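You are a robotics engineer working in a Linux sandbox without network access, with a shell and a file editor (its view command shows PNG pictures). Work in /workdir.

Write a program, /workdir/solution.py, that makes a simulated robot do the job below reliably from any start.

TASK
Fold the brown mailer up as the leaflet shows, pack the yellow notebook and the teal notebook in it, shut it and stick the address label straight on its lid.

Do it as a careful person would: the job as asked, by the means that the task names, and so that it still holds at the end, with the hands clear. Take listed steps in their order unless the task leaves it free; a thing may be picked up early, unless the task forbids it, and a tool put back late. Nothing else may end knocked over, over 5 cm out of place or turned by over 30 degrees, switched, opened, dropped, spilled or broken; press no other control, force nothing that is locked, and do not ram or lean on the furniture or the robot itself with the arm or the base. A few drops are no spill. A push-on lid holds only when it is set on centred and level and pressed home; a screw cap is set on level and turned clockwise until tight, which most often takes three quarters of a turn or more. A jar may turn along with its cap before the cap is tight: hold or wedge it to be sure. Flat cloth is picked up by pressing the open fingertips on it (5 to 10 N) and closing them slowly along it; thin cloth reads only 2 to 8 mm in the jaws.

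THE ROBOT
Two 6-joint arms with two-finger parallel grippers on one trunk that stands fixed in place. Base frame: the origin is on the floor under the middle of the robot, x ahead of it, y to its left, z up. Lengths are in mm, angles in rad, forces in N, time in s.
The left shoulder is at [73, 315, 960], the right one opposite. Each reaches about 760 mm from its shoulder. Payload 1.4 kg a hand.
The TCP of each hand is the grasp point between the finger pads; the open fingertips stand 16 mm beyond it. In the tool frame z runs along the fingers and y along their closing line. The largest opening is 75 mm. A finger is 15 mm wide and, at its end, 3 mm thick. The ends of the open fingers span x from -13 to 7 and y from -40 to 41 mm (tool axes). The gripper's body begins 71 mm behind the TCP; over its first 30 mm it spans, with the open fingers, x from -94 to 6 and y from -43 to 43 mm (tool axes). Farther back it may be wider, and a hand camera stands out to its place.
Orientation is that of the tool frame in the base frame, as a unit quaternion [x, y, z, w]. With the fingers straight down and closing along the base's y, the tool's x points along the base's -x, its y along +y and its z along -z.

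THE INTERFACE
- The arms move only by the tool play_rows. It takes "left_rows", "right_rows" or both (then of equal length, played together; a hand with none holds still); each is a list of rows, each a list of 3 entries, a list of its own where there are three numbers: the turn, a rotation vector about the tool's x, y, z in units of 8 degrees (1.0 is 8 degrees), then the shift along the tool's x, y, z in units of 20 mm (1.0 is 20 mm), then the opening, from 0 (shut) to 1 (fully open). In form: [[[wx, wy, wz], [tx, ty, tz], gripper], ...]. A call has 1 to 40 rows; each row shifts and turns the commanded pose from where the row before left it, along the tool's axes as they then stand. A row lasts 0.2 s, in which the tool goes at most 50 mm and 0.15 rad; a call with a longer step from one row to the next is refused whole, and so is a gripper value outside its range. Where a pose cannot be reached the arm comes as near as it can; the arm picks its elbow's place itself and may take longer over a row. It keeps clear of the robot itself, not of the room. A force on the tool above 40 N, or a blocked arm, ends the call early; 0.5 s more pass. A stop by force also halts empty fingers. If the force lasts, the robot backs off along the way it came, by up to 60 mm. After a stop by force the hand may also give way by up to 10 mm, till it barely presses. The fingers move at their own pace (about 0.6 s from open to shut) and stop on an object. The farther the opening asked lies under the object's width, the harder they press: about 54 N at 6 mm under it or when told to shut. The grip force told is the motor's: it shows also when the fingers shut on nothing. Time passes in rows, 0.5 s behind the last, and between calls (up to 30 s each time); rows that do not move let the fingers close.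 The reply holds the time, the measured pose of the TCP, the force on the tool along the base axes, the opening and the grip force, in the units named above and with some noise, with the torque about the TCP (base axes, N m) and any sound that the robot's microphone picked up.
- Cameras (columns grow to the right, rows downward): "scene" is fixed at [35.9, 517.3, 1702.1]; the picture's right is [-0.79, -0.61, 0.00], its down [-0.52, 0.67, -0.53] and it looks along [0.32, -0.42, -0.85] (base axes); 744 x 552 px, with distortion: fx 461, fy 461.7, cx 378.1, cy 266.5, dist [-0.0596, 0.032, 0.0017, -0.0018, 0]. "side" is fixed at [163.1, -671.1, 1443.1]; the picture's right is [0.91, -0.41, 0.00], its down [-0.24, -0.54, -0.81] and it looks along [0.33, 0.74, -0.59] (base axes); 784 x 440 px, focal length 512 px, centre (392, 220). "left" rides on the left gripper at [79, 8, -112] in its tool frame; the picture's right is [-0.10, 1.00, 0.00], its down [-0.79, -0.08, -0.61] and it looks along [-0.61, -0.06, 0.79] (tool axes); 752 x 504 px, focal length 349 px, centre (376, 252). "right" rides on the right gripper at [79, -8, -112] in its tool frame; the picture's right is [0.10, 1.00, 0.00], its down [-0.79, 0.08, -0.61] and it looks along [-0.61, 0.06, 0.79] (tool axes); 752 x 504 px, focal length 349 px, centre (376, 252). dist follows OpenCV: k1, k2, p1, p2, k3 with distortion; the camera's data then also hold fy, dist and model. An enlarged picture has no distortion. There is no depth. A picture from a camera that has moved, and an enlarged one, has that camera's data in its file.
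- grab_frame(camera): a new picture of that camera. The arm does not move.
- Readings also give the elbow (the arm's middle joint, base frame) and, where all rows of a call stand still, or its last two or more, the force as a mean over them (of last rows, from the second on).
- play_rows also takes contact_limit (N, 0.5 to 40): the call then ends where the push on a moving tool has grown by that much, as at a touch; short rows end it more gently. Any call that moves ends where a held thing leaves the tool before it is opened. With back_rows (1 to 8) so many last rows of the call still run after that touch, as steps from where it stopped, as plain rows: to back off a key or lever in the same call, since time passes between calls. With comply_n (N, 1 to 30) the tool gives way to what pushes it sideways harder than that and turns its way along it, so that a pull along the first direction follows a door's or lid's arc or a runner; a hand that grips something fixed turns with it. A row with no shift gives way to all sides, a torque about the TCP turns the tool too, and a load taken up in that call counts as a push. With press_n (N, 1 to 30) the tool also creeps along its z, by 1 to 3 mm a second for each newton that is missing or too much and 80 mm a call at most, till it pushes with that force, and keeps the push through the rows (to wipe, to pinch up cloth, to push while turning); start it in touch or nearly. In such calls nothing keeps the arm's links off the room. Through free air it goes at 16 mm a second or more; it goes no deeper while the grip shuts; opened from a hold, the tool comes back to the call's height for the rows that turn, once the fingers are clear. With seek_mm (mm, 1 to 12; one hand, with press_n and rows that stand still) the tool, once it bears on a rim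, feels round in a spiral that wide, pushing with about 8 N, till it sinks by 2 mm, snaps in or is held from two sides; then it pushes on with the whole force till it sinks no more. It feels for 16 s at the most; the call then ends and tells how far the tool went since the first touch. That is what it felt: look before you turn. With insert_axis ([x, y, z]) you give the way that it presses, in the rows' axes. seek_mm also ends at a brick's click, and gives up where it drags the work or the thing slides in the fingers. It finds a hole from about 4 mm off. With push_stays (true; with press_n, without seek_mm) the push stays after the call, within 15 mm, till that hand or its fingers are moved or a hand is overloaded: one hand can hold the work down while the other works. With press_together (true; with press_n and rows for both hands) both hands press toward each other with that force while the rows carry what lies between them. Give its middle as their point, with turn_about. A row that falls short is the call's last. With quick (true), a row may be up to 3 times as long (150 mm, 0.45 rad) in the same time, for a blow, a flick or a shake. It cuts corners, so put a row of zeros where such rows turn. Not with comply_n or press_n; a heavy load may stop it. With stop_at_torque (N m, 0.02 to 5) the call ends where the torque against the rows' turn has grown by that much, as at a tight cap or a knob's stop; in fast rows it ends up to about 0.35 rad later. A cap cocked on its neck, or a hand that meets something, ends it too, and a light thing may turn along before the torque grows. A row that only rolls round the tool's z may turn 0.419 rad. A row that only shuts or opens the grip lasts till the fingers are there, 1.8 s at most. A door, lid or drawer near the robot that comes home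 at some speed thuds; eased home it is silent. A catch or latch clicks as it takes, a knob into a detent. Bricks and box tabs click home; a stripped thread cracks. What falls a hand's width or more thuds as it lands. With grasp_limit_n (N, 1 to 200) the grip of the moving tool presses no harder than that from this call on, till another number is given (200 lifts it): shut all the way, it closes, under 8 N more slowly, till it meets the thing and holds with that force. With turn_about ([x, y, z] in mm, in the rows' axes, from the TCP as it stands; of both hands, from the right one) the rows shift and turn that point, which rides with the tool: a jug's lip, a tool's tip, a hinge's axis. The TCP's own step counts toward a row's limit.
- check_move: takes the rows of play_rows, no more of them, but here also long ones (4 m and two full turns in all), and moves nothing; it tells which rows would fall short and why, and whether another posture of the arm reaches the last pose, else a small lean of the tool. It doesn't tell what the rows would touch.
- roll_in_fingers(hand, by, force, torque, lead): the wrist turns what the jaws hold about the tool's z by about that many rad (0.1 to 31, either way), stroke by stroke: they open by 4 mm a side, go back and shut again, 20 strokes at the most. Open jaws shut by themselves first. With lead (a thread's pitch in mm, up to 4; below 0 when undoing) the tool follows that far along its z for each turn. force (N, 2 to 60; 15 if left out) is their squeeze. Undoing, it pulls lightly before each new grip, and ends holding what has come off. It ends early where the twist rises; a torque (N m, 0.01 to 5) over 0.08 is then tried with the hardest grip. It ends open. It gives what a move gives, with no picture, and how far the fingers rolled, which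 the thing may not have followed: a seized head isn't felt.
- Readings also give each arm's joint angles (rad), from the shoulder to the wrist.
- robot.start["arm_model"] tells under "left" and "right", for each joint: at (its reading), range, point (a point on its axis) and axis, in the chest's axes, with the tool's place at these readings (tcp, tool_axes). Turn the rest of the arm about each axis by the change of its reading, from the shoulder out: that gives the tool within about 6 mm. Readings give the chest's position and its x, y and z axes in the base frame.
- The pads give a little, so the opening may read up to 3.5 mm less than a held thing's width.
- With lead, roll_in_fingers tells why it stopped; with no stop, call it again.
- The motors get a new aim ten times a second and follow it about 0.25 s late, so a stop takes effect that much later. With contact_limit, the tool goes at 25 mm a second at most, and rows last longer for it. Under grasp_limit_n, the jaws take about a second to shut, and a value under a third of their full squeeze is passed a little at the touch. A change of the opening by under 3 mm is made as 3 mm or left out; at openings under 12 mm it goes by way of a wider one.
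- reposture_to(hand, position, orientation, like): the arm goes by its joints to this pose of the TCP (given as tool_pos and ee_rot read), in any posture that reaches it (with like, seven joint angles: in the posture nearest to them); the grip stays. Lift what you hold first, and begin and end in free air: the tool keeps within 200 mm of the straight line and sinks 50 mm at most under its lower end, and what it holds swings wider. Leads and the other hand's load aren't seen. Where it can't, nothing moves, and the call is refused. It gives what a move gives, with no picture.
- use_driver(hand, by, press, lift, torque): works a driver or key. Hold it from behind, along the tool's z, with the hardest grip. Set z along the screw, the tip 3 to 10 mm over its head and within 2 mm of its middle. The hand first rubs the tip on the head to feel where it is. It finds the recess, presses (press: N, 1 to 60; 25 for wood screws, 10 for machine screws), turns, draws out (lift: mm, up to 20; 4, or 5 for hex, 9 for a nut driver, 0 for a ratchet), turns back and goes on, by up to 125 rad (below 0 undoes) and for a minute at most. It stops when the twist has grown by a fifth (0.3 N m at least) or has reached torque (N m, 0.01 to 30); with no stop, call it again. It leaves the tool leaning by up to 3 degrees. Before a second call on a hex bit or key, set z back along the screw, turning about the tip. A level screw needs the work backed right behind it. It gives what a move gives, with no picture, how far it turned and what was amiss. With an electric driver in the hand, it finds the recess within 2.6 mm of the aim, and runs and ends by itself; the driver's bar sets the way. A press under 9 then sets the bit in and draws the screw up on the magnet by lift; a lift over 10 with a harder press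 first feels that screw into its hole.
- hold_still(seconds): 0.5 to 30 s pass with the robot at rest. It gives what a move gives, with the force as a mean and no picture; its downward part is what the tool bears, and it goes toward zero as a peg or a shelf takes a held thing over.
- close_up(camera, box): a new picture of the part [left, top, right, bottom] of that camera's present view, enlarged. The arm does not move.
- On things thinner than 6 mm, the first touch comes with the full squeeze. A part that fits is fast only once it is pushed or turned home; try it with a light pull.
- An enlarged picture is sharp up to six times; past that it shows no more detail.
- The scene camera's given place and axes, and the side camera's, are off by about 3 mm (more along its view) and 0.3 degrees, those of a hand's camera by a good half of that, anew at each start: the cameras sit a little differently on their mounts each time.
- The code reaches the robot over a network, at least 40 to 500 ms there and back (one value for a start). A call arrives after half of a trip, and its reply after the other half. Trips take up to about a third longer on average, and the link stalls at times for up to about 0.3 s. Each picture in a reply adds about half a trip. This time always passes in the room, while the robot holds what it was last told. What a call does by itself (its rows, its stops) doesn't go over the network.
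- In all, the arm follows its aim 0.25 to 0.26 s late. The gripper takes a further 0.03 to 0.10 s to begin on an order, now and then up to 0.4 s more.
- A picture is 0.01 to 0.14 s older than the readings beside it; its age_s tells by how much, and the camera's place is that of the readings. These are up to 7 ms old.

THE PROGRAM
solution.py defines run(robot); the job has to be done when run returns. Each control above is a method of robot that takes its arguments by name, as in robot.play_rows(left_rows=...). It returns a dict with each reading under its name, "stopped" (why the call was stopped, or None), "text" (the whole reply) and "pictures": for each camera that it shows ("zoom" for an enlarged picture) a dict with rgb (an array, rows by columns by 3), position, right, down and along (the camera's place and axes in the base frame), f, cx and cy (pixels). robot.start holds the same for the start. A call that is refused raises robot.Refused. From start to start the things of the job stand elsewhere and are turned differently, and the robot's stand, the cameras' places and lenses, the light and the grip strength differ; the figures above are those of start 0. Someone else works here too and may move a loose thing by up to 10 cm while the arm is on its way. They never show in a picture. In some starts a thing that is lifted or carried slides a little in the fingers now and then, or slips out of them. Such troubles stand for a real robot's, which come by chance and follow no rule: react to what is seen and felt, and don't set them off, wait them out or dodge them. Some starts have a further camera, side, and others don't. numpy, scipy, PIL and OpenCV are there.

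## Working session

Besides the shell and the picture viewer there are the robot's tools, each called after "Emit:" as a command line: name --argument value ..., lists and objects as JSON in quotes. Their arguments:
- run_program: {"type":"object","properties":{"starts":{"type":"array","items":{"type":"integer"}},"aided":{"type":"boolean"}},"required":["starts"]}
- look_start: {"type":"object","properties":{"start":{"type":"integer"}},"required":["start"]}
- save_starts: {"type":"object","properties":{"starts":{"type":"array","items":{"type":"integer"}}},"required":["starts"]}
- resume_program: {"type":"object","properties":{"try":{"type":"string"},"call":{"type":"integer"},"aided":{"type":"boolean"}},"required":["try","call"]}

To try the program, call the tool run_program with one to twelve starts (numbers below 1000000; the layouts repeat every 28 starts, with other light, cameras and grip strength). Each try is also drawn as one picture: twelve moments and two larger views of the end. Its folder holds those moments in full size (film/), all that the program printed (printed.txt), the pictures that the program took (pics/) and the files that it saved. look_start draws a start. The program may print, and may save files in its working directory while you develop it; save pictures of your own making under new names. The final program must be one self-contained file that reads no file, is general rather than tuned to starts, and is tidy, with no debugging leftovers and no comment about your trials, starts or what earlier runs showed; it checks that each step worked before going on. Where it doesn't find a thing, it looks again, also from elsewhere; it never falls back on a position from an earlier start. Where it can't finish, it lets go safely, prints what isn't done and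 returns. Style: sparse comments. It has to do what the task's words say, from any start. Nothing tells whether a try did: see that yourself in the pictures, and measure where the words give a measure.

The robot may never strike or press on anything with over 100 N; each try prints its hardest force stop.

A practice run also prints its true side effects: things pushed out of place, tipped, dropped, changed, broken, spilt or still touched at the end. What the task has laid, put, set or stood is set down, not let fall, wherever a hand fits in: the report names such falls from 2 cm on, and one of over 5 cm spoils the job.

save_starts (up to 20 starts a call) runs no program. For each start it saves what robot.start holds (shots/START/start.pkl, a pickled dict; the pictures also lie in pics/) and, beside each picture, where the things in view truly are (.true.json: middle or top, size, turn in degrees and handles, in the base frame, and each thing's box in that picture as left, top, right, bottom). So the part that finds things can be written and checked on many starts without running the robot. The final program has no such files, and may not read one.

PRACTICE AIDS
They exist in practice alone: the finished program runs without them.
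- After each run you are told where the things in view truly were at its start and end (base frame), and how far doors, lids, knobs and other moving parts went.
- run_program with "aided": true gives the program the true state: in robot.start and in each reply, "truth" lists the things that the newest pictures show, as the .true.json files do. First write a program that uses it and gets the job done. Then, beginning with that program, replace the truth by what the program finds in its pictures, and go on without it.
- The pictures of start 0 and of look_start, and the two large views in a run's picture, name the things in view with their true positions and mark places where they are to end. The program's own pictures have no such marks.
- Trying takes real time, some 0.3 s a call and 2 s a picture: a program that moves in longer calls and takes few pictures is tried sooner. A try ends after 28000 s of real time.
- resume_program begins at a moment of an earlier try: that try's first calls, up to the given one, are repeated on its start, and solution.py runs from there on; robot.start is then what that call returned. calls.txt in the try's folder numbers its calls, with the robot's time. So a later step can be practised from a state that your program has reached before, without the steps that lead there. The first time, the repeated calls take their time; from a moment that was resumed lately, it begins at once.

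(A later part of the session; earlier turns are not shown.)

```bash
cd /workdir && cat plan.py dev.py off.py
```

```text
def optimise(score, lo, hi, tries=120, enough=np.inf):
    """Random search for the best score within bounds."""
    lo, hi = np.array(lo, float), np.array(hi, float)
    best = (score((lo + hi) / 2), (lo + hi) / 2)
    for k in range(2 * tries):
        if best[0] >= enough:
            break
        if k < tries:
            x = lo + (hi - lo) * RANDOM.random(len(lo))
        else:
            x = np.clip(best[1] + (hi - lo) * RANDOM.normal(size=len(lo)) * 0.15 * (2.1 - k / tries), lo, hi)
        best = max(best, (score(x), x), key=lambda pair: pair[0])
    return best


class Mover(Rig):
    """A rig that knows what stands around it and finds free ways."""

    def __init__(self, robot):
        super().__init__(robot)
        self.things = {'stand': STAND}
        self.floor, self.rim, self.depth = TABLE + 105, 0.0, 640.0  # bounds that hold until the table has been seen

    def body(self, hand, q=None, opening=None):
        arm = self[hand]
        q = arm.q if q is None else q
        q = q + arm.sag(q)
        T = arm.true(q)
        return hand_solids(arm, T, arm.grip if opening is None else opening, q + arm.errors[:6], True) + [(s, T @ P) for s, P in arm.load]

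    def around(self, hand, skip=()):
        return [part for name, parts in self.things.items() if name not in skip for part in parts] + self.body(other(hand))

    def room(self, hand, q, opening, around, far=30.0):
        parts = self.body(hand, q, opening)
        moving = parts[:17] + parts[20:]
        points = corners(moving)
        return min(gap(moving, around, far), gap(parts[:13], parts[17:20], far), points[:, 2].min() - self.floor, self.depth - points[:, 0].max())

    def way_to(self, hand, T, opening, margin=14.0):
        """Joint angles along a free way from here to T, or None."""
        arm, around = self[hand], self.around(hand)
        ends = [arm.q, arm.joints_for(T)]
        near = [min(margin, self.room(hand, q, opening, around) - 1) for q in ends]
        reach = np.array([450, 400, 300, 200, 180, 100])

        def free(a, b):
            n = int(np.abs(b - a) @ reach / 22) + 1
            for k in sorted(range(1, n + 1), key=lambda k: -(k & -k)):
                q = a + (b - a) * k / n
                need = min([margin] + [m + np.abs(q - e) @ reach / 12 for m, e in zip(near, ends)])
                if self.room(hand, q, opening, around, margin) < need:
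                    return False
            return True

        if free(*ends):
            return ends
        trees = [[[q]] for q in ends]
        for k in range(700):
            mine, theirs = trees[k % 2], trees[1 - k % 2]
            way = mine[RANDOM.integers(len(mine))]
            lift = pose(None, (RANDOM.normal(size=3) * 0.5 + Z) * RANDOM.uniform(20, 150))
            q = arm.ik(lift @ arm.fk(way[-1]))[0] + RANDOM.normal(size=6) * RANDOM.choice([0, 20, 60]) / reach
            q = np.clip(q + (ends[1 - k % 2] - q) * RANDOM.random(6) * (k % 3 == 2), arm.LO + 0.1, arm.HI - 0.1)
            if q[2] < 0.45 or abs(arm.fk(q)[1, 3]) > 500 or not free(way[-1], q):
                continue
            mine.append(way + [q])
            for rest in sorted(theirs, key=lambda w: np.abs(w[-1] - q) @ reach)[:3]:
                if free(q, rest[-1]):
                    way = (mine[-1] + rest[::-1])[::-1 if k % 2 else 1]
                    for i in range(len(way) - 2, 0, -1):
                        if free(way[i - 1], way[i + 1]):
                            del way[i]
                    return way

    def travel(self, hand, T, opening=None, rest=1, pace=1.0):
        arm = self[hand]
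        opening = arm.grip if opening is None else opening
        way = self.way_to(hand, T, max(opening, arm.grip)) or self.way_to(hand, T, opening, 6.0)
        if way is None:
            raise Stuck(f'the {hand} hand finds no free way')
        plan = []
        for a, b in zip(way, way[1:]):
            poses = [arm.fk(a + (b - a) * s) for s in np.linspace(0, 1, 9)]
            steps = [inv(A) @ B for A, B in zip(poses, poses[1:])]
            n = int(8 / pace * max(max(np.linalg.norm(D[:3, 3]) / 34, np.linalg.norm(rotvec(D[:3, :3])) / 0.12) for D in steps)) + 1
            plan += [(a + (b - a) * min(k / n, 1), opening, np.zeros(3)) for k in range(1, n + 2)]
        arm.goal = T
        self.drive({hand: plan}, 4 if arm.unsure else max(rest - 1, 0))
        if arm.unsure:  # after a stop, the command shows only in where the arm comes to rest in free air
            print('resync', hand, (arm.fk(arm.q + arm.DRAG * arm.way) - arm.cmd)[:3, 3])  #DEV
            arm.cmd, arm.unsure = arm.fk(arm.q + arm.DRAG * arm.way), False
            self.drive({hand: plan[-1:]}, rest)

    def bodies(self, hand, station=None):
        """The arm as it truly stands at a station (or now), and as it is commanded there."""
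        arm = self[hand]
        if station is None:
            return self.body(hand), hand_solids(arm, arm.cmd, arm.grip, whole=True)
        T, opening, push = station
        q = arm.joints_for(T)
        return self.body(hand, q, opening), hand_solids(arm, arm.command(q, push, 0), opening, whole=True)

    def clearance(self, hand, station, mate, card, far=20.0):
        """The least of the room around the hand and its reach to spare (both about in mm)."""
        far = min(far, 100 * self[hand].slack(station[0]))
        if far < 0:
            return far - 30
        if station[2][2] < -3:
            far = min(far, apply(station[0], TIP)[0] - self.rim - 6)
        real, told = self.bodies(hand, station)
        things = [part for name, parts in self.things.items() if name != 'mailer' for part in parts]
        for first, second in ((real[:17] + real[20:], things + mate[0]), (told[:19], mate[1][:19]), (told[:17], STAND), (told[:13], told[17:20])):
            far = min(far, gap(first, second, max(far, 1)))
        far = min(far, 5 + 2 * gap(real[:17], card, max(far / 2 - 2.5, 1)))
        twist = np.linalg.norm(rotvec(real[8][1][:3, :3].T @ told[8][1][:3, :3]))
        return min(far, lowest(real[8:17]) - TABLE + 5, 200 * (0.42 - twist))

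    def fit(self, hand, make, best, spread):
        """make(*numbers) gives (station, the other arm, card to keep clear of) for moments of a move. Finds numbers near the best that leave room."""
        best, spread, top = np.array(best, float), np.array(spread, float), [-np.inf]

        def score(x):
            cost, room = 3 * np.linalg.norm((x - best) / np.maximum(spread, 1e-9)), 20
            for moment in make(*x):
                room = min(room, self.clearance(hand, *moment, max(room, 1)))
                if room - cost < top[0]:
                    break
            top[0] = max(top[0], room - cost)
            return room - cost

        mark, x = optimise(score, best - spread, best + spread, enough=17.5)
        room = min(self.clearance(hand, *moment) for moment in make(*x))
        print('fit', hand, x, round(room, 1))  #DEV
        return mark if room > 5 else -np.inf, x

    def choose(self, hand, make, best, spread):
        mark, x = self.fit(hand, make, best, spread)
        if mark == -np.inf:
            raise Stuck(f'there is no room for the {hand} hand')
        return x

    def either(self, make, best, spread, hands=HANDS):
        """Like choose, for a move of one hand alone; make gives (station, card). Parks the other hand and returns the better one too."""
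        found = {}
        for h in hands:
            mate = self.bodies(other(h), (self.home(other(h)), 1, 0 * Z))
            found[h] = self.fit(h, lambda *x: [(s, mate, card) for s, card in make(*x)], best, spread)
            if found[h][0] >= 17.5:
                break
        hand = max(found, key=lambda h: found[h][0])
        if found[hand][0] == -np.inf:
            raise Stuck('there is no room for a hand')
        self.park(other(hand))
        return hand, found[hand][1]

    def home(self, hand):
        return pose(aim([0.3, 0, -1], -X), [290, 370 * self[hand].s, 1010])

    def park(self, hand):
        if np.abs(self[hand].true() - self.home(hand)).max() > 15:
            self.travel(hand, self.home(hand))

    def clear(self):
        for hand in sorted(HANDS, key=lambda h: -self[h].true()[2, 3]):
            self.park(hand)


import pickle, time, io, base64, zlib, traceback
_out=[]
def print(*a): _out.append(' '.join(str(x) for x in a))
class Log:
    def __init__(s,robot):
        s.r=robot; s.start=robot.start; s.Refused=robot.Refused; s.n=0; s.truth={}; s.fresh=set(); s.log=[('start',{},s.strip(robot.start))]
    def strip(s,r):
        s.fresh={t['name'] for t in r.get('truth',[])}
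        for t in r.get('truth',[]): s.truth[t['name']]=t
        d={k:v for k,v in r.items() if k!='pictures'}
        d['pictures']={c:{k:v for k,v in p.items() if k!='rgb'} for c,p in r.get('pictures',{}).items()}
        return d
    def __getattr__(s,n):
        f=getattr(s.r,n)
        def g(**k):
            r=f(**k); s.n+=1
            for l in r.get('text','').split('\n'):
                if 'out of reach' in l or 'sound' in l or 'stopped' in l or 'heard' in l or 'click' in l: print(f'  [{s.n}]',l[:12],'..',l[-110:])
            s.log.append((n,k,s.strip(r))); return r
        return g
def freeze(obj):
    class P(pickle.Pickler):
        def persistent_id(s,o):
            if isinstance(o,Log): return 'robot'
            if isinstance(o,type) and globals().get(o.__name__) is o and o is not Rot: return 'c'+o.__name__
            if isinstance(o,np.ndarray) and o.size>150000: return 'big'
    b=io.BytesIO(); P(b,4).dump(obj); return zlib.compress(b.getvalue())
def thaw(data,robot):
    class U(pickle.Unpickler):
        def persistent_load(s,p): return robot if p=='robot' else None if p=='big' else globals()[p[1:]]
    return U(io.BytesIO(zlib.decompress(data))).load()
SHORT={'front wall':'front','back wall':'back','lid':'lid','tuck flap':'tuck'}
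for _s,_t in (('right','R'),('left','L')):
    SHORT.update({_s+' '+a:b+_t for a,b in (('front ear','fear'),('back ear','bear'),('outer wall','outer'),('wall top','top'),('inner wall','inner'),('lid wing','wing'))})
def true_state(truth,fresh=None):
    m=truth['brown mailer']; A={}; P=[[0,0,0]]; Q=[m['centre']]
    for k,t in truth.items():
        if k[13:] in SHORT: A[SHORT[k[13:]]]=t['now']
    for k,t in truth.items():
        n=SHORT.get(k[13:])
        if n and PANELS[n][0]=='floor' and (fresh is None or k in fresh): P.append(PANELS[n][1]); Q.append(t['pivot'])
    P,Q=np.array(P,float),np.array(Q,float); y0=np.radians(m['yaw'])
    x,_=solve(lambda x:(apply(flat_pose(*x),P)-Q)[:,:2].ravel(),[*m['centre'][:2],y0],[.1,.1,.001],(np.r_[m['centre'][:2],y0],[9,9,.015]),scale=1)
    return flat_pose(*x),A
def felt(a):
    links=a.links(a.q); tip=apply(links[-1]@a.tool,TIP)
    J=np.array([np.cross(T[:3,:3]@ax,tip-apply(T,p))/1000 for T,ax,p in zip(links,a.axes,a.points)])
    tau=a.STIFF*(a.ik(a.cmd)[0]-a.q-a.DRAG*a.way); w=1/(a.STIFF*a.DRAG)
    return np.linalg.lstsq(J*w[:,None],tau*w,rcond=None)[0]
KEYS=['x','y','yaw']+NAMES[1:]
def diff(a,b,lim=1.9): return ' '.join(f'{k}{d:+.1f}' for k,d in zip(KEYS,a-b) if abs(d)>(lim if k not in KEYS[:3] else .9))
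class Dev(Job):
    G=np.eye(4); HELP=True
    def state(s):
        r=s.rig.robot; B,A=true_state(r.truth,r.fresh); return s.G@B,A
    def note(s,tag,*hands):
        r=s.rig.robot; rep=s.rig.reply; t=f"{tag} #{r.n}"
        if 'brown mailer' in r.truth and s.B is not None:
            B,A=s.state(); m=r.truth['brown mailer']
            t+=f" B=({B[0,3]:.1f},{B[1,3]:.1f},{np.degrees(yaw_of(B)):.1f}"+(f" z{m['centre'][2]:.0f} t{m['tilt']}" if m['tilt'] or m['centre'][2]>762 else '')+") "
            old=s.__dict__.setdefault('said',{})
            t+=' '.join(f'{k}={v:.0f}' for k,v in A.items() if abs(v-old.get(k,0))>.9); old.update({k:v for k,v in A.items() if abs(v-old.get(k,0))>.9})
        for h in hands:
            a=s.rig[h]; R=s.B[:3,:3]
            e=(apply(a.true(),TIP)-apply(a.goal,TIP))@R if a.goal is not None else None
            t+=f" |{h[0]} e={e} F={felt(a)@R} w={a.width:.0f}"
        print(t)
    def begin(s,what,attempt): print(f"== {what} {attempt} #{s.rig.robot.n} t={s.rig.reply['t']:.0f} real={time.time()-T0:.0f} cpu={time.process_time():.0f}")
    def looked(s,q,fit,views,sure):
        r=s.rig.robot; t=f"look q={q:.2f} n={fit.sought.sum():.0f} {''.join(v.camera[:2] for v in views)}{'' if sure else ' unsure'}"
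        LOOKS.append(dict(n=r.n,shots=[v.shot for v in views],mean=fit.mean,sigma=fit.sigma,loose=dict(s.loose),locked=list(s.locked),state=fit.state.copy(),B=s.B,angles=dict(s.angles),q=q))
        if 'brown mailer' not in r.truth: return print(t,fit.state[:3],{k:round(fit.state[KEYS.index(k)]) for k in s.loose})
        B,A=s.state(); fresh={SHORT.get(k[13:]) for k in r.fresh}
        true=np.r_[B[:2,3],fit.state[2]+np.degrees(wrap(yaw_of(B)-np.radians(fit.state[2]))),[A[n] if n in fresh and fit.sigma[KEYS.index(n)]>.5 else fit.state[KEYS.index(n)] for n in NAMES[1:]]]
        LOOKS[-1]['true']=true; d=np.abs(fit.state-true); t+=' err: '+diff(fit.state,true)
        if s.HELP and 'brown mailer' in r.fresh and q>.6 and (d[:3].max()>6 or d[3:].max()>12): fit.state[:]=true; t+=' OVERRIDE'
        s.note(t)
    def glanced(s,t): print(f'glance {t.found.sum():.0f}/{t.sought.sum():.0f}',diff(t.state,t.mean))
    def found(s,what,T,seen):
        r=s.rig.robot; t=f'found {what} #{r.n} {T[:3,3]} {np.degrees(yaw_of(T)):.1f} {np.round(seen,2).tolist()}'
        if 'label' in what and 'address label' in r.truth:
            l=r.truth['address label']; c=apply(s.G,l['centre']); p=T[:3,3]+(73.5*Z if what in('label','label near') else 0)
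            t+=f" err {p-c} {np.degrees(wrap(yaw_of(T)-yaw_of(s.G)-np.radians(l['yaw']))):.1f}"
        if 'holder' in what:
            for c in s.waiting:
                if c+' notebook' in r.truth: t+=f" {c} {(apply(T,SLOTS[c])-apply(s.G,r.truth[c+' notebook']['centre']))@T[:3,:3]}"
        print(t)
    def told(s,name):
        t=s.rig.robot.truth.get(name+' notebook'); return f"{apply(inv(s.B)@s.G,t['centre'])} tilt{t['tilt']}" if t else ''
    def told_label(s):
        t=s.rig.robot.truth.get('address label')
        if not t or 'brown mailer' not in s.rig.robot.truth: return ''
        B=inv(s.G)@s.state()[0]; return f"L{apply(inv(B),t['centre'])} yaw{np.degrees(wrap(np.radians(t['yaw'])-yaw_of(B))):.0f} tilt{t['tilt']}"
    def find_holder(s,views=()):
        r=s.rig.robot
        if len(views) and 'brown mailer' in r.truth: s.G=s.B@inv(true_state(r.truth)[0]); print('G',(s.B-true_state(r.truth)[0])[:2,3],np.degrees(yaw_of(s.G)).round(2))
        Job.find_holder(s,views)
_shoot=Eyes.shoot
def shoot(eyes,camera,*a,**k):
    v=_shoot(eyes,camera,*a,**k); r=eyes.robot; v.shot=len(SHOTS)
    SHOTS.append(dict(n=r.n,camera=camera,T=v.T,gain=v.gain,hidden=np.packbits(v.hidden>0),q={h:(eyes.rig[h].q,eyes.rig[h].width,eyes.rig[h].errors) for h in HANDS},truth=dict(r.truth),fresh=r.fresh))
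    return v
SHOTS=[]; LOOKS=[]; Eyes.shoot=shoot; T0=time.time(); UNTIL=None
def keep(robot,job):
    pickle.dump(robot.log,open('log.pkl','wb')); open('shots.pkl','wb').write(zlib.compress(pickle.dumps((SHOTS,job and job.G,LOOKS)))); open('notes.txt','w').write('\n'.join(_out)+'\n')
def run(robot):
    robot=Log(robot); job=None
    try:
        if STATE:
            job,robot.n,robot.truth=thaw(base64.b64decode(STATE),robot); job.rig.take(robot.start); robot.strip(robot.start)
        else: job=Dev(robot)
        for k,step in enumerate(job.steps()):
            if step[1](): continue
            if UNTIL and k>UNTIL: break
            job.step(*step)
            if not k: print('rim',job.rig.rim,'depth',job.depth,job.rig.depth)
            job.rig.take(robot.hold_still(seconds=.5))
            open(f'ck_{k}_{robot.n}.pkl','wb').write(freeze((job,robot.n,robot.truth)))
        job.rig.clear(); job.begin('END',0); job.note(job.told_label()+job.told('teal')+job.told('yellow'))
    except Stuck as e: print('STUCK',e)
    except Exception: print(traceback.format_exc()[-1200:])
    finally: keep(robot,job)
"""off.py layouts [last step] : dry run with true places; env F = slice of frames to draw, V = views, Q = quiet"""
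import sys,os,pickle,glob,json,mk,builtins,ut
from draw import *
exec(mk.source('st.py',None)); print=builtins.print
Arm.bent=lambda a:a.goal if a.goal is not None else a.true()
class Fake:
    Refused=Exception
    def __init__(s,start): s.start=start; s.r=dict(start,stopped=None,text=''); s.r.pop('truth',None); s.T={}; s.n=0; s.truth={}
    def play_rows(s,**k):
        r=s.r=dict(s.r); s.n+=1
        for h in HANDS:
            T=s.T.setdefault(h,Chain(h).fk(np.delete(r[h+'_joint angles'],2)))
            for w,t,g in k.get(h+'_rows',[]):
                if np.linalg.norm(t)*20>50.01 or np.linalg.norm(w)*np.radians(8)>.1501: print('  !! ROW TOO LONG',h)
                if not 0<=g<=1: print('  !! BAD OPENING',g)
                T=T@pose(rot(np.radians(8)*np.array(w)),20*np.array(t)); r[h+'_gripper_width']=75*g
            s.T[h]=T; r[h+'_joint angles']=np.insert(PL[h][0] if h in PL else Chain(h).ik(T)[0],2,0)
        r['heard']='click'; r['t']+=.7+.2*len(k.get('left_rows') or k.get('right_rows')); return r
    def hold_still(s,seconds): s.r['t']+=seconds; return s.r
JOB=[]; PL={}; CM={}; WORST={}; BAD={}; FILM=[]
_drive=Rig.drive
def drive(rig,plans,*a,**k):
    for h in HANDS: PL.setdefault(h,(rig[h].q,rig[h].grip))
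    n=len(next(iter(plans.values())))
    for i in range((n-1)%2,n,2):
        for h in plans: PL[h]=plans[h][i][:2]
        S={h:rig.body(h,*PL[h]) for h in HANDS}
        for h in plans: CM[h]=rig[h].command(plans[h][i][0],plans[h][i][2],0)
        C={h:hand_solids(rig[h],CM.get(h,rig[h].cmd),PL[h][1],whole=True) for h in HANDS}
        v={'hands':(gap(S['left'],S['right'],9),5),'cmd hands':(gap(C['left'],C['right'],9),3),'cmd stand':(min(gap(C[h][:17],STAND,9) for h in plans),3),'cmd margin':(min(100*rig[h].margin(CM[h]) for h in plans),1)}
        for h in plans:
            v.update({f'{h} {n}':(gap(S[h][:17],p,9),2) for n,p in rig.things.items() if n!='mailer'})
            v.update({h+' table':(lowest(S[h])-760,-.9),h+' slack':(100*rig[h].slack(rig[h].true(PL[h][0]+rig[h].sag(PL[h][0]))),2)})
        for n,(x,lim) in v.items():
            if x<lim:
                if x<WORST.get(n,99): BAD[n]=(S,rig.things.get('mailer',[]))
                WORST[n]=round(float(min(x,WORST.get(n,99))),1)
    return _drive(rig,plans,*a,**k)
Rig.drive=drive
def note(s,tag,*h):
    if WORST: print('   ',tag,'!!',WORST); WORST.clear()
    if tag!='end': FILM.append((tag,{h:s.rig.body(h) for h in HANDS},s.rig.things['mailer']+s.rig.things['holder']+s.rig.things['feeder'],s.B))
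def shot(tag,S,M,B,view): return draw([(S['left'][:17]+S['left'][20:],(200,120,90)),(S['right'][:17]+S['right'][20:],(110,190,110)),(M,(110,160,215))],B,view,title=tag)
def why(rig,hand,station,mate,card):
    a=rig[hand]; T=inv(a.stand(a.errors))@station[0]; q=a.ik(T)[0]-a.errors[:6]; m=np.minimum(q-a.LO,a.HI-q)
    real,told=rig.bodies(hand,station)
    v={f'j{m.argmin()+1}':100*m.min(),'reach':100*(q[2]-.55) if a.ik(T)[1]<0 else -31-a.ik(T)[1]}
    v.update({n:gap(real[:17]+real[20:],p) for n,p in rig.things.items() if n!='mailer'})
    v.update(mate=gap(real[:17]+real[20:],mate[0]),cmdmate=gap(told[:19],mate[1][:19]),cmdstand=gap(told[:17],STAND),self=gap(told[:13],told[17:20]),table=lowest(real[8:17])-755,
        twist=200*(.42-np.linalg.norm(rotvec(real[8][1][:3,:3].T@told[8][1][:3,:3]))))
    if station[2][2]<-3: v['rim']=apply(station[0],TIP)[0]-rig.rim-6
    for c in card: v['card '+[k for k in CARD if CARD[k] is c[0]][0]]=5+2*gap(real[:17],[c])
    return {k:round(float(x)) for k,x in v.items() if x<9}
_fit=Mover.fit
def fit(rig,hand,make,best,spread):
    mark,x=_fit(rig,hand,make,best,spread)
    w=[why(rig,hand,*m) for m in make(*x)]
    if any(w): print('    why',hand,x,w)
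    return mark,x
RIMS={}
def places(n):
    t=ut.truth(n); a,b=(np.array(t[c+' notebook']['centre'][:2]) for c in ('teal','yellow')); l=t['address label']
    return true_state(t)[0],flat_pose(*(a+b)/2,np.arctan2(*(b-a)[::-1])-np.pi/2),flat_pose(*l['centre'][:2],np.radians(l['yaw']))
class Dry(Dev):
    note=note; told=told_label=found=glanced=lambda *a:''
    def begin(s,what,attempt): s.note('end'); print(f"== {what} {attempt} #{s.rig.robot.n} t={s.rig.reply['t']:.0f} cpu={time.process_time()-s.cpu:.0f}")
    def survey(s):
        rig=s.rig; s.B,s.holder,s.feeder=places(s.layout); s.update(); s.stock(); rig.things['feeder']=[(p,s.feeder) for p in FEEDER]; rig.clear()
        views=[s.eyes.shoot(c) for c in s.eyes.offsets]
        s.depth=max(s.depth,corners(rig.things['mailer'])[:,0].max()+10); rig.floor=TABLE; rig.rim=RIMS.get(s.layout) or table_edge(views)
        rig.depth=max(s.depth+25,s.holder[0,3]+125,s.feeder[0,3]+60); print('rim',rig.rim)
    def find(s,what,marks,T,views=(),normal=Z):
        hand=HANDS[int(T[1,3]<0)]; s.rig.park(other(hand)); v=s.eyes.regard(hand,T,marks,(),normal); share=v.share(apply(T,np.vstack([P for *_,P in marks])))
        if share<.9: print('    share',what,share)
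        return T
    def track(s,views,shift,ranges):
        t=s.tracker(views,s.B,shift,ranges); t.spread=np.diag(t.foresee(views[0])[1]); t.count=t.foresee(views[0])[0]; return 1,t
    def looked(s,q,fit,views,sure):
        if fit.count<60: print('    few edges',fit.count)
        views.append(views[0]); fit.spread*=0
    def approach(s,*a): s.wary=False; Job.approach(s,*a)
    def check_grip(s,h): pass
    def let_go(s): raise SystemError
def dry(n,last=99):
    start=ut.start(n); PL.clear(); CM.clear(); FILM.clear(); job=Dry(Fake(start)); job.layout=n; job.cpu=time.process_time(); JOB[:]=[job]
    try:
        for k,step in enumerate(job.steps()):
            if k<=last: job.step(*step)
        job.begin('END',0)
    except (Stuck,SystemError) as e: print('STUCK',e,traceback.format_exc()[-700:] if os.environ.get('TB') else '')
    return job
if __name__=='__main__':
    Mover.fit=fit; Eyes.shoot=lambda e,c,*a:e.preview(c); polish=lambda v,m,T,*a:(1,T); likeness=lambda *a:1
    if os.environ.get('Q'): print=lambda *a:None if str(a[0]) in('fit','packed','resync') else builtins.print(*a,flush=True)
    for n in eval('['+sys.argv[1]+']'):
        print('########',n); job=dry(n,int(sys.argv[2]) if len(sys.argv)>2 else 99)
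    V=eval(os.environ.get('V','[(-60,25),(0,0),(-90,89)]'))
    if 'F' in os.environ: sheet([shot(*f,v) for f in eval('FILM['+os.environ['F']+']') for v in V],max(3,len(V)) if len(V)>1 else 4)
    elif BAD: sheet([shot(n,*b,job.B,v) for n,b in list(BAD.items())[:3] for v in V])
```

```bash
cd /workdir && cat vis.py sight.py
```

```text
def camera_pose(pic):
    U, _, V = np.linalg.svd(np.column_stack([pic['right'], pic['down'], pic['along']]))
    return pose(U @ V, pic['position'])


class View:
    """One picture with its camera; T is the camera's pose (right, down, along)."""

    def __init__(self, pic, gain=None):
        self.rgb = np.asarray(pic['rgb'], np.float32)
        self.T = camera_pose(pic)
        self.f = np.array([pic['f'], pic.get('fy') or pic['f']])
        self.c = np.array([pic['cx'], pic['cy']]) - 0.5
        self.dist = pic.get('dist')
        self.h, self.w = self.rgb.shape[:2]
        self.gain = self.balance() if gain is None else gain
        self.rgb = self.rgb * self.gain.astype(np.float32)
        self.smooth = cv2.GaussianBlur(self.rgb, (0, 0), 0.7)
        self.warm, self.maps = self.smooth[..., 0] - self.smooth[..., 2], {}

    def balance(self):
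        px = self.rgb[::4, ::4].reshape(-1, 3)
        hi, lo = px.max(1), px.min(1)
        grey = px[(hi - lo < 0.24 * hi) & (hi > 70) & (hi < 250)]
        if len(grey) < 200:
            return np.ones(3)
        grey = grey[grey[:, 1] >= np.percentile(grey[:, 1], 40)]
        return np.median(grey[:, 1:2] / grey, axis=0)

    def hide(self, parts):
        self.hidden = self.cover(parts, 4)

    def share(self, P):
        """How many of the points are in sight, as a share."""
        uv = self.project(P)
        return np.mean(self.inside(uv, 6) & (sample(self.hidden, uv) < 0.01) & ((P - self.T[:3, 3]) @ self.T[:3, 2] > 60))

    def shows(self, colour):
        """Per pixel, from 1 where the colour shows to -1 where it doesn't; 0 behind the robot."""
        if colour not in self.maps:
            r, g, b = self.smooth.transpose(2, 0, 1)
            if colour == 'card':
                seen = 2.0 * ((r - b > 0.24 * r) & (r - b < 0.66 * r) & (g > 0.62 * r) & (g < 0.9 * r) & (r > 40)) - 1
            elif colour == 'teal':
                seen = ((np.minimum(g, 1.25 * b) - r) / (g + 15) - 0.2) / 0.1
            elif colour == 'yellow':
                seen = np.minimum((g - b) / (g + 15) - 0.46, 2 * (g / (r + 5) - 0.7)) / 0.1
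            elif colour == 'white':
                seen = (b / (r + 5) - 0.76) / 0.18
            else:
                seen = (b / np.percentile(b[::4, ::4], 90) - 0.6) / 0.35
            self.maps[colour] = np.where(self.hidden > 0, 0, np.clip(seen, -1, 1)).astype(np.float32)
        return self.maps[colour]

    def cover(self, parts, pad):
        """Where the solids show in the picture."""
        mask = np.zeros((self.h, self.w), np.uint8)
        for solid, T in parts:
            C = apply(inv(self.T) @ T, solid.points)
            C = C[C[:, 2] > 25]
            if len(C) > 2:
                cv2.fillConvexPoly(mask, cv2.convexHull(np.int32(C[:, :2] / C[:, 2:] * self.f + self.c)), 1)
        return cv2.dilate(mask, np.ones((2 * pad + 1, 2 * pad + 1))).astype(np.float32)

    def project(self, P, T=None):
        T = self.T if T is None else T
        C = (np.asarray(P, float) - T[:3, 3]) @ T[:3, :3]
        xy = C[..., :2] / np.maximum(C[..., 2:], 1)
        if self.dist is not None:
            k1, k2, p1, p2, k3 = self.dist
            x, y = xy[..., 0], xy[..., 1]
            r2 = x * x + y * y
            g = 1 + k1 * r2 + k2 * r2 ** 2 + k3 * r2 ** 3
            xy = np.stack([x * g + 2 * p1 * x * y + p2 * (r2 + 2 * x * x), y * g + p1 * (r2 + 2 * y * y) + 2 * p2 * x * y], -1)
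        return xy * self.f + self.c

    def inside(self, uv, pad=0):
        return (uv[..., 0] >= pad) & (uv[..., 0] < self.w - 1 - pad) & (uv[..., 1] >= pad) & (uv[..., 1] < self.h - 1 - pad)


def sample(image, uv, border=0):
    uv = np.clip(uv, -1e4, 1e4).astype(np.float32)
    flat = uv.reshape(-1, uv.shape[-2], 2) if uv.ndim > 2 else uv[None]
    out = cv2.remap(image.astype(np.float32), flat[..., 0], flat[..., 1], cv2.INTER_LINEAR, borderValue=(border,) * 4)
    return out.reshape(uv.shape[:-1] + image.shape[2:])


def nudge(T, d):
    """T turned by d[:3] (rad) and shifted by d[3:] (mm), both in its own axes."""
    return T @ pose(rot(d[:3]), d[3:])


def solve(residual, x, steps, prior=None, scale=1.0, rounds=3):
    """Robust Gauss-Newton; prior is (mean, sigma). Returns the estimate and its information matrix."""
    x = np.array(x, float)
    mean, sigma = prior if prior is not None else (x.copy(), np.asarray(steps) * 1e4)
    for _ in range(rounds):
        r = residual(x)
        J = np.column_stack([(residual(x + e * s) - r) / s for e, s in zip(np.eye(len(x)), steps)])
        w = 1 / (1 + (r / scale) ** 2) ** 2 / scale ** 2
        H = J.T @ (J * w[:, None]) + np.diag(1 / np.asarray(sigma) ** 2)
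        x -= np.linalg.solve(H, J.T @ (w * r) + (x - mean) / np.asarray(sigma) ** 2)
    return x, H


def _cut_edges(step=4.0):
    """Points on the cut edges of each panel, with the outward direction there."""
    out = {}
    for name, (_, _, _, poly) in PANELS.items():
        pts, nrm = [], []
        for a, b in zip(poly, np.roll(poly, -1, 0)):
            L = np.linalg.norm(b - a)
            n = np.cross((b - a) / L, Z)
            k = max(1, int(L / step))
            for p in a + (b - a) * (np.arange(k)[:, None] + 0.5) / k:
                probe = tuple((p + 0.6 * n)[:2])
                if all(cv2.pointPolygonTest(o[3][:, :2].astype(np.float32), probe, False) < 0 for o in PANELS.values()):
                    pts.append(p)
                    nrm.append(n)
        out[name] = (np.reshape(pts, (-1, 3)), np.reshape(nrm, (-1, 3)))
    return out


CUT = _cut_edges()


def _flat_outline():
    P = np.vstack([c[0] for c in CUT.values()])
    N = np.vstack([c[1] for c in CUT.values()])
    ax, ay = np.abs(P[:, 0]), np.abs(P[:, 1])
    keep = ~((ax < 150) & (ay > 61) & (ay < 67)) & ~((ax > 198) & (np.abs(ay - 33) < 14))
    return P[keep] + 1.5 * Z, N[keep]


FLAT, FLAT_OUT = _flat_outline()


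def find_edges(view, signal, uv, normal, reach, least):
    """Offsets along the normals (px) of the steepest fall of signal, and whether there is one."""
    t = np.arange(-reach - 1, reach + 1.1, 0.5 if reach < 8 else 1.0)
    line = uv[:, None] + t[None, :, None] * normal[:, None]
    v = sample(signal, line)
    fall = (v[:, :-2] - v[:, 2:]) / (t[2] - t[0])
    fall[(sample(view.hidden, line[:, 1:-1], 1) > 0.01)] = 0
    i = np.argmax(fall * (1 - 0.5 * (t[1:-1] / (reach + 1)) ** 2), 1).clip(1, fall.shape[1] - 2)
    k = np.arange(len(uv))
    a, b, c = fall[k, i - 1], fall[k, i], fall[k, i + 1]
    shift = np.clip((a - c) / np.minimum(a - 2 * b + c, -1e-6) / 2, -1, 1)
    return t[1:-1][i] + shift * (t[1] - t[0]), (b > least) & (a != 0) & (c != 0)


def across(view, P, along, out, T=None):
    """Picture positions of edge points, with the edges' normals there that point to the side of out."""
    uv = view.project(P, T)
    t = view.project(P + along, T) - uv
    n = np.c_[t[:, 1], -t[:, 0]] / np.maximum(np.linalg.norm(t, axis=1, keepdims=True), 1e-6)
    return uv, n * np.where(((view.project(P + out, T) - uv) * n).sum(1, keepdims=True) < 0, -1, 1)


def match_outline(view, B, T, reach):
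    """The flat blank's outline in a view: model points, where they show, and the normals."""
    out = FLAT_OUT @ B[:3, :3].T
    uv, n = across(view, apply(B, FLAT), np.cross(Z, out), out, T)
    shift, ok = find_edges(view, view.warm, uv, n, reach, 5 if view.f[0] < 600 else 3)
    ok &= view.inside(uv, 3)
    return FLAT[ok], (uv + shift[:, None] * n)[ok], n[ok]


def align(view, B, reaches):
    """Matches the outline while the camera is let go where the picture says."""
    T = view.T
    for reach in reaches:
        P, seen, n = match = match_outline(view, B, T, reach)
        if len(P) < 30:
            return None
        miss = lambda d: ((view.project(apply(B, P), nudge(T, d)) - seen) * n).sum(1)
        d, _ = solve(miss, np.zeros(6), [1e-4] * 3 + [0.05] * 3, (np.zeros(6), [0.03] * 3 + [6] * 3), max(reach / 2, 1))
        good = (np.abs(miss(d)) < 1.2).sum()
        T = nudge(T, d)
    return match if good > max(60, 0.7 * len(P)) else None


class Eyes:
    """Takes pictures with true camera poses, and learns those poses from the flat blank."""

    def __init__(self, rig):
        self.rig, self.robot = rig, rig.robot
        self.whole = {c: View(p) for c, p in rig.robot.start['pictures'].items()}
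        self.offsets = {c: np.eye(4) for c in self.whole if c not in HANDS}

    def shoot(self, camera, around=None, size=260.0):
        """A new view; of a fixed camera enlarged about a point, if one is given."""
        whole = self.whole[camera]
        if around is not None and camera not in HANDS:
            T = self.offsets[camera] @ whole.T
            half = np.minimum(max(size * whole.f[0] / np.linalg.norm(around - T[:3, 3]), 60) * np.array([1, 0.8]), [whole.w / 2, whole.h / 2])
            uv = np.clip(whole.project(around, T), half, [whole.w, whole.h] - half)
            view = View(self.robot.close_up(camera=camera, box=[int(v) for v in np.r_[uv - half, uv + half]])['pictures']['zoom'], whole.gain)
        else:
            view = View(self.robot.grab_frame(camera=camera)['pictures'][camera])
        return self.mount(view, camera)

    def preview(self, camera, q=None):
        """A view without its picture: where the camera would be and what the robot would hide."""
        return self.mount(copy.copy(self.whole[camera]), camera, q)

    def mount(self, view, camera, q=None):
        rig = self.rig
        view.camera, view.told = camera, view.T
        if camera in HANDS:
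            view.q = rig[camera].loaded() if q is None else q + rig[camera].sag(q)
        self.place(view)
        own = [] if camera not in HANDS else rig.body(camera, q, rig[camera].width / 75 if q is None else 0)
        view.hide(own[:9] + own[20:] + [part for h in HANDS if h != camera for part in rig.body(h, opening=rig[h].width / 75)])
        return view

    def place(self, view):
        view.T = self.rig[view.camera].camera(view.q) if view.camera in HANDS else self.offsets[view.camera] @ view.told

    def look_pose(self, hand, target, direction, distance, turn):
        """The tool pose from which the free part of the hand's picture shows the target."""
        R = aim(direction, [np.cos(turn), np.sin(turn), 0]) @ rot(Y * 0.33)
        return pose(R, target - unit(direction) * distance - R @ self.rig[hand].mount[:3, 3])

    def outlooks(self, hand, target, count, distances, slant=0.9):
        """Free poses, with their joint angles, from which the hand's camera shows a target."""
        rig, arm, found = self.rig, self.rig[hand], []
        around = rig.around(hand)
        for _ in range(60 * count):
            way = np.r_[RANDOM.uniform(-slant, slant, 2), -1]
            T = self.look_pose(hand, target + RANDOM.uniform(-30, 30, 3) * [1, 1, 0], way, RANDOM.uniform(*distances), RANDOM.uniform(0, 2 * np.pi))
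            if T[0, 3] < 570 and abs(T[1, 3]) < 470 and arm.slack(T) > 0.15 and rig.room(hand, arm.joints_for(T), 0, around) >= 25:
                found.append((arm.joints_for(T), T))
                if len(found) == count:
                    break
        return found

    def peek(self, hands, target, worth, views=(), distances=(220, 380)):
        """Takes a picture from where it is worth the most, and not from the direction of the views; worth judges a preview."""
        rig, options = self.rig, []
        for h in hands:
            for q, T in [(None, None)] + self.outlooks(h, target, 50 // len(hands), distances, 1.2):
                view = self.preview(h, q)
                known = max([0.8] + [unit(view.T[:3, 3] - target) @ unit(v.T[:3, 3] - target) for v in views])
                options.append((worth(view) - 8 * known - (0 if q is None else 0.15 + 0.05 * np.abs(q - rig[h].q).sum()), h, T))
        for _, hand, T in sorted(options, key=lambda option: -option[0]):
            if T is None:
                break
            with contextlib.suppress(Stuck):
                rig.travel(hand, T, 0, rest=3)
                break
        return self.shoot(hand)

    def regard(self, hand, T, marks, views=(), normal=Z, distances=(190, 380)):
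        """A picture of marks at a pose, fairly square to them."""
        P = apply(T, np.vstack([P for *_, P in marks]))

        def worth(view):
            way = view.T[:3, 3] - P.mean(0)
            return view.share(P) * (4 + 2 * min(abs(unit(way) @ T[:3, :3] @ normal), 0.85) - np.linalg.norm(way) / 300)

        return self.peek([hand], P.mean(0), worth, views, distances)

    def scan(self, hand, views=()):
        """A picture of the hand's half of the table."""
        P = plane(TABLE + 60, (280, 660), (-180, 181), 45).reshape(-1, 3) + 320 * self.rig[hand].s * Y
        return self.peek([hand], P.mean(0), lambda view: 6 * view.share(P), views, (340, 480))

    def tour(self, hand, target, count):
        """Poses that show the target from postures as different as can be."""
        found, chosen = self.outlooks(hand, target, 70, (270, 400)), [(self.rig[hand].q, None)]
        for _ in range(min(count, len(found))):
            chosen.append(max(found, key=lambda f: min(np.linalg.norm((f[0] - c[0]) * [2, 2, 2, 1, 1, 0.7]) for c in chosen)))
        order, left = chosen[:1], chosen[1:]
        while left:
            order.append(left.pop(int(np.argmin([np.abs(c[0] - order[-1][0]).sum() for c in left]))))
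        return [T for _, T in order[1:]]

    def fit_arm(self, hand, B, matches):
        arm = self.rig[hand]
        miss = lambda e: np.concatenate([((v.project(apply(B, P), arm.camera(v.q, e)) - seen) * n).sum(1) for v, (P, seen, n) in matches])
        for scale in (30, 6, 2):
            arm.errors, _ = solve(miss, arm.errors, arm.SIGMA * 1e-3, (np.zeros(18), arm.SIGMA), scale)

    def fit_all(self, B, matches):
        """Both arms' errors, the fixed cameras and the blank's pose together."""
        rig, cameras = self.rig, list(self.offsets)

        def unpack(x):
            moves = {c: nudge(self.whole[c].T, x[39 + 6 * i:45 + 6 * i]) @ inv(self.whole[c].T) for i, c in enumerate(cameras)}
            return flat_pose(*x[36:39]), dict(zip(HANDS, (x[:18], x[18:36]))), moves

        def miss(x):
            B, errors, moves = unpack(x)
            at = lambda v: rig[v.camera].camera(v.q, errors[v.camera]) if v.camera in HANDS else moves[v.camera] @ v.told
            return np.concatenate([((v.project(apply(B, P), at(v)) - seen) * n).sum(1) for v, (P, seen, n) in matches])

        sigma = np.r_[Arm.SIGMA, Arm.SIGMA, 100, 100, 1, ([0.006] * 3 + [3, 3, 6]) * len(cameras)]
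        mean = np.r_[np.zeros(36), B[:2, 3], yaw_of(B), np.zeros(6 * len(cameras))]
        x = np.r_[rig['left'].errors, rig['right'].errors, mean[36:]]
        for scale in (12, 3):
            x, _ = solve(miss, x, sigma * 1e-3, (mean, sigma), scale)
        B, errors, self.offsets = unpack(x)
        for h in HANDS:
            rig[h].errors, rig[h].goal = errors[h], None
        return B

    def find_blank(self):
        """The flat blank's rough pose, and the views that showed it."""
        self.rig.clear()
        views = [self.shoot(c) for c in self.whole]
        for k in range(4):
            for T in self.tour(HANDS[k % 2], np.array([440, 0, TABLE]), min(k, 1)):
                self.rig.travel(HANDS[k % 2], T, 0, rest=3)
                views.append(self.shoot(HANDS[k % 2]))
                self.rig.park(HANDS[k % 2])
            score, B = locate(views, mailer_marks({}), np.arange(0, 360, 4), (450, 50), (250, 400))
            print('blank', score, B[:2, 3])  #DEV
            if score > 0.9:
                return B
        raise Stuck('the flat mailer is not in sight')

    def calibrate(self):
        """Returns the blank's pose and the views taken."""
        rig, B = self.rig, self.find_blank()
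        middle, views, matches = apply(B, [0, 50, 0]), [], []
        for h in HANDS:
            mine = []
            for T in self.tour(h, middle, 9):
                for c in self.offsets:
                    shown = self.preview(c).share(apply(B, FLAT))
                    if shown > max([0.4] + [v.shown + 0.2 for v in views if v.camera == c]):
                        views.append(self.shoot(c, middle, 310))
                        views[-1].shown = shown
                        matches.append((views[-1], align(views[-1], B, (24, 16, 10, 6, 4, 3))))
                        print('cal', c, round(shown, 2), matches[-1][1] and len(matches[-1][1][0]))  #DEV
                rig.travel(h, T, 0, rest=3)
                views.append(self.shoot(h))
                match = align(views[-1], B, (40, 30, 20, 12, 8, 5, 3, 2)[2 * (len(mine) > 2):])
                if match:
                    mine.append((views[-1], match))
                    self.fit_arm(h, B, mine)
            print('cal', h, [len(m[1][0]) for m in mine])  #DEV
            if len(mine) < 5:
                raise Stuck(f'the {h} camera does not show the mailer well enough')
            matches += mine
            rig.park(h)
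        matches = [m for m in matches if m[1]]
        self.offsets = {c: T for c, T in self.offsets.items() if any(v.camera == c for v, _ in matches)}
        views = [v for v in views if v.camera in (*HANDS, *self.offsets)]
        for _ in range(2):
            B = self.fit_all(B, matches)
            for view in views:
                self.place(view)
            misses = np.array([np.median(np.abs(((v.project(apply(B, P)) - seen) * n).sum(1))) for v, (P, seen, n) in matches if len(P)])
            matches = [(v, match_outline(v, B, v.T, 3)) for v in views]
        print('cal', B[:2, 3], np.degrees(yaw_of(B)), np.round(misses, 2).tolist())  #DEV
        if np.mean(misses > 1.2) > 0.2:
            raise Stuck('the pictures of the mailer do not agree')
        return B, views
```

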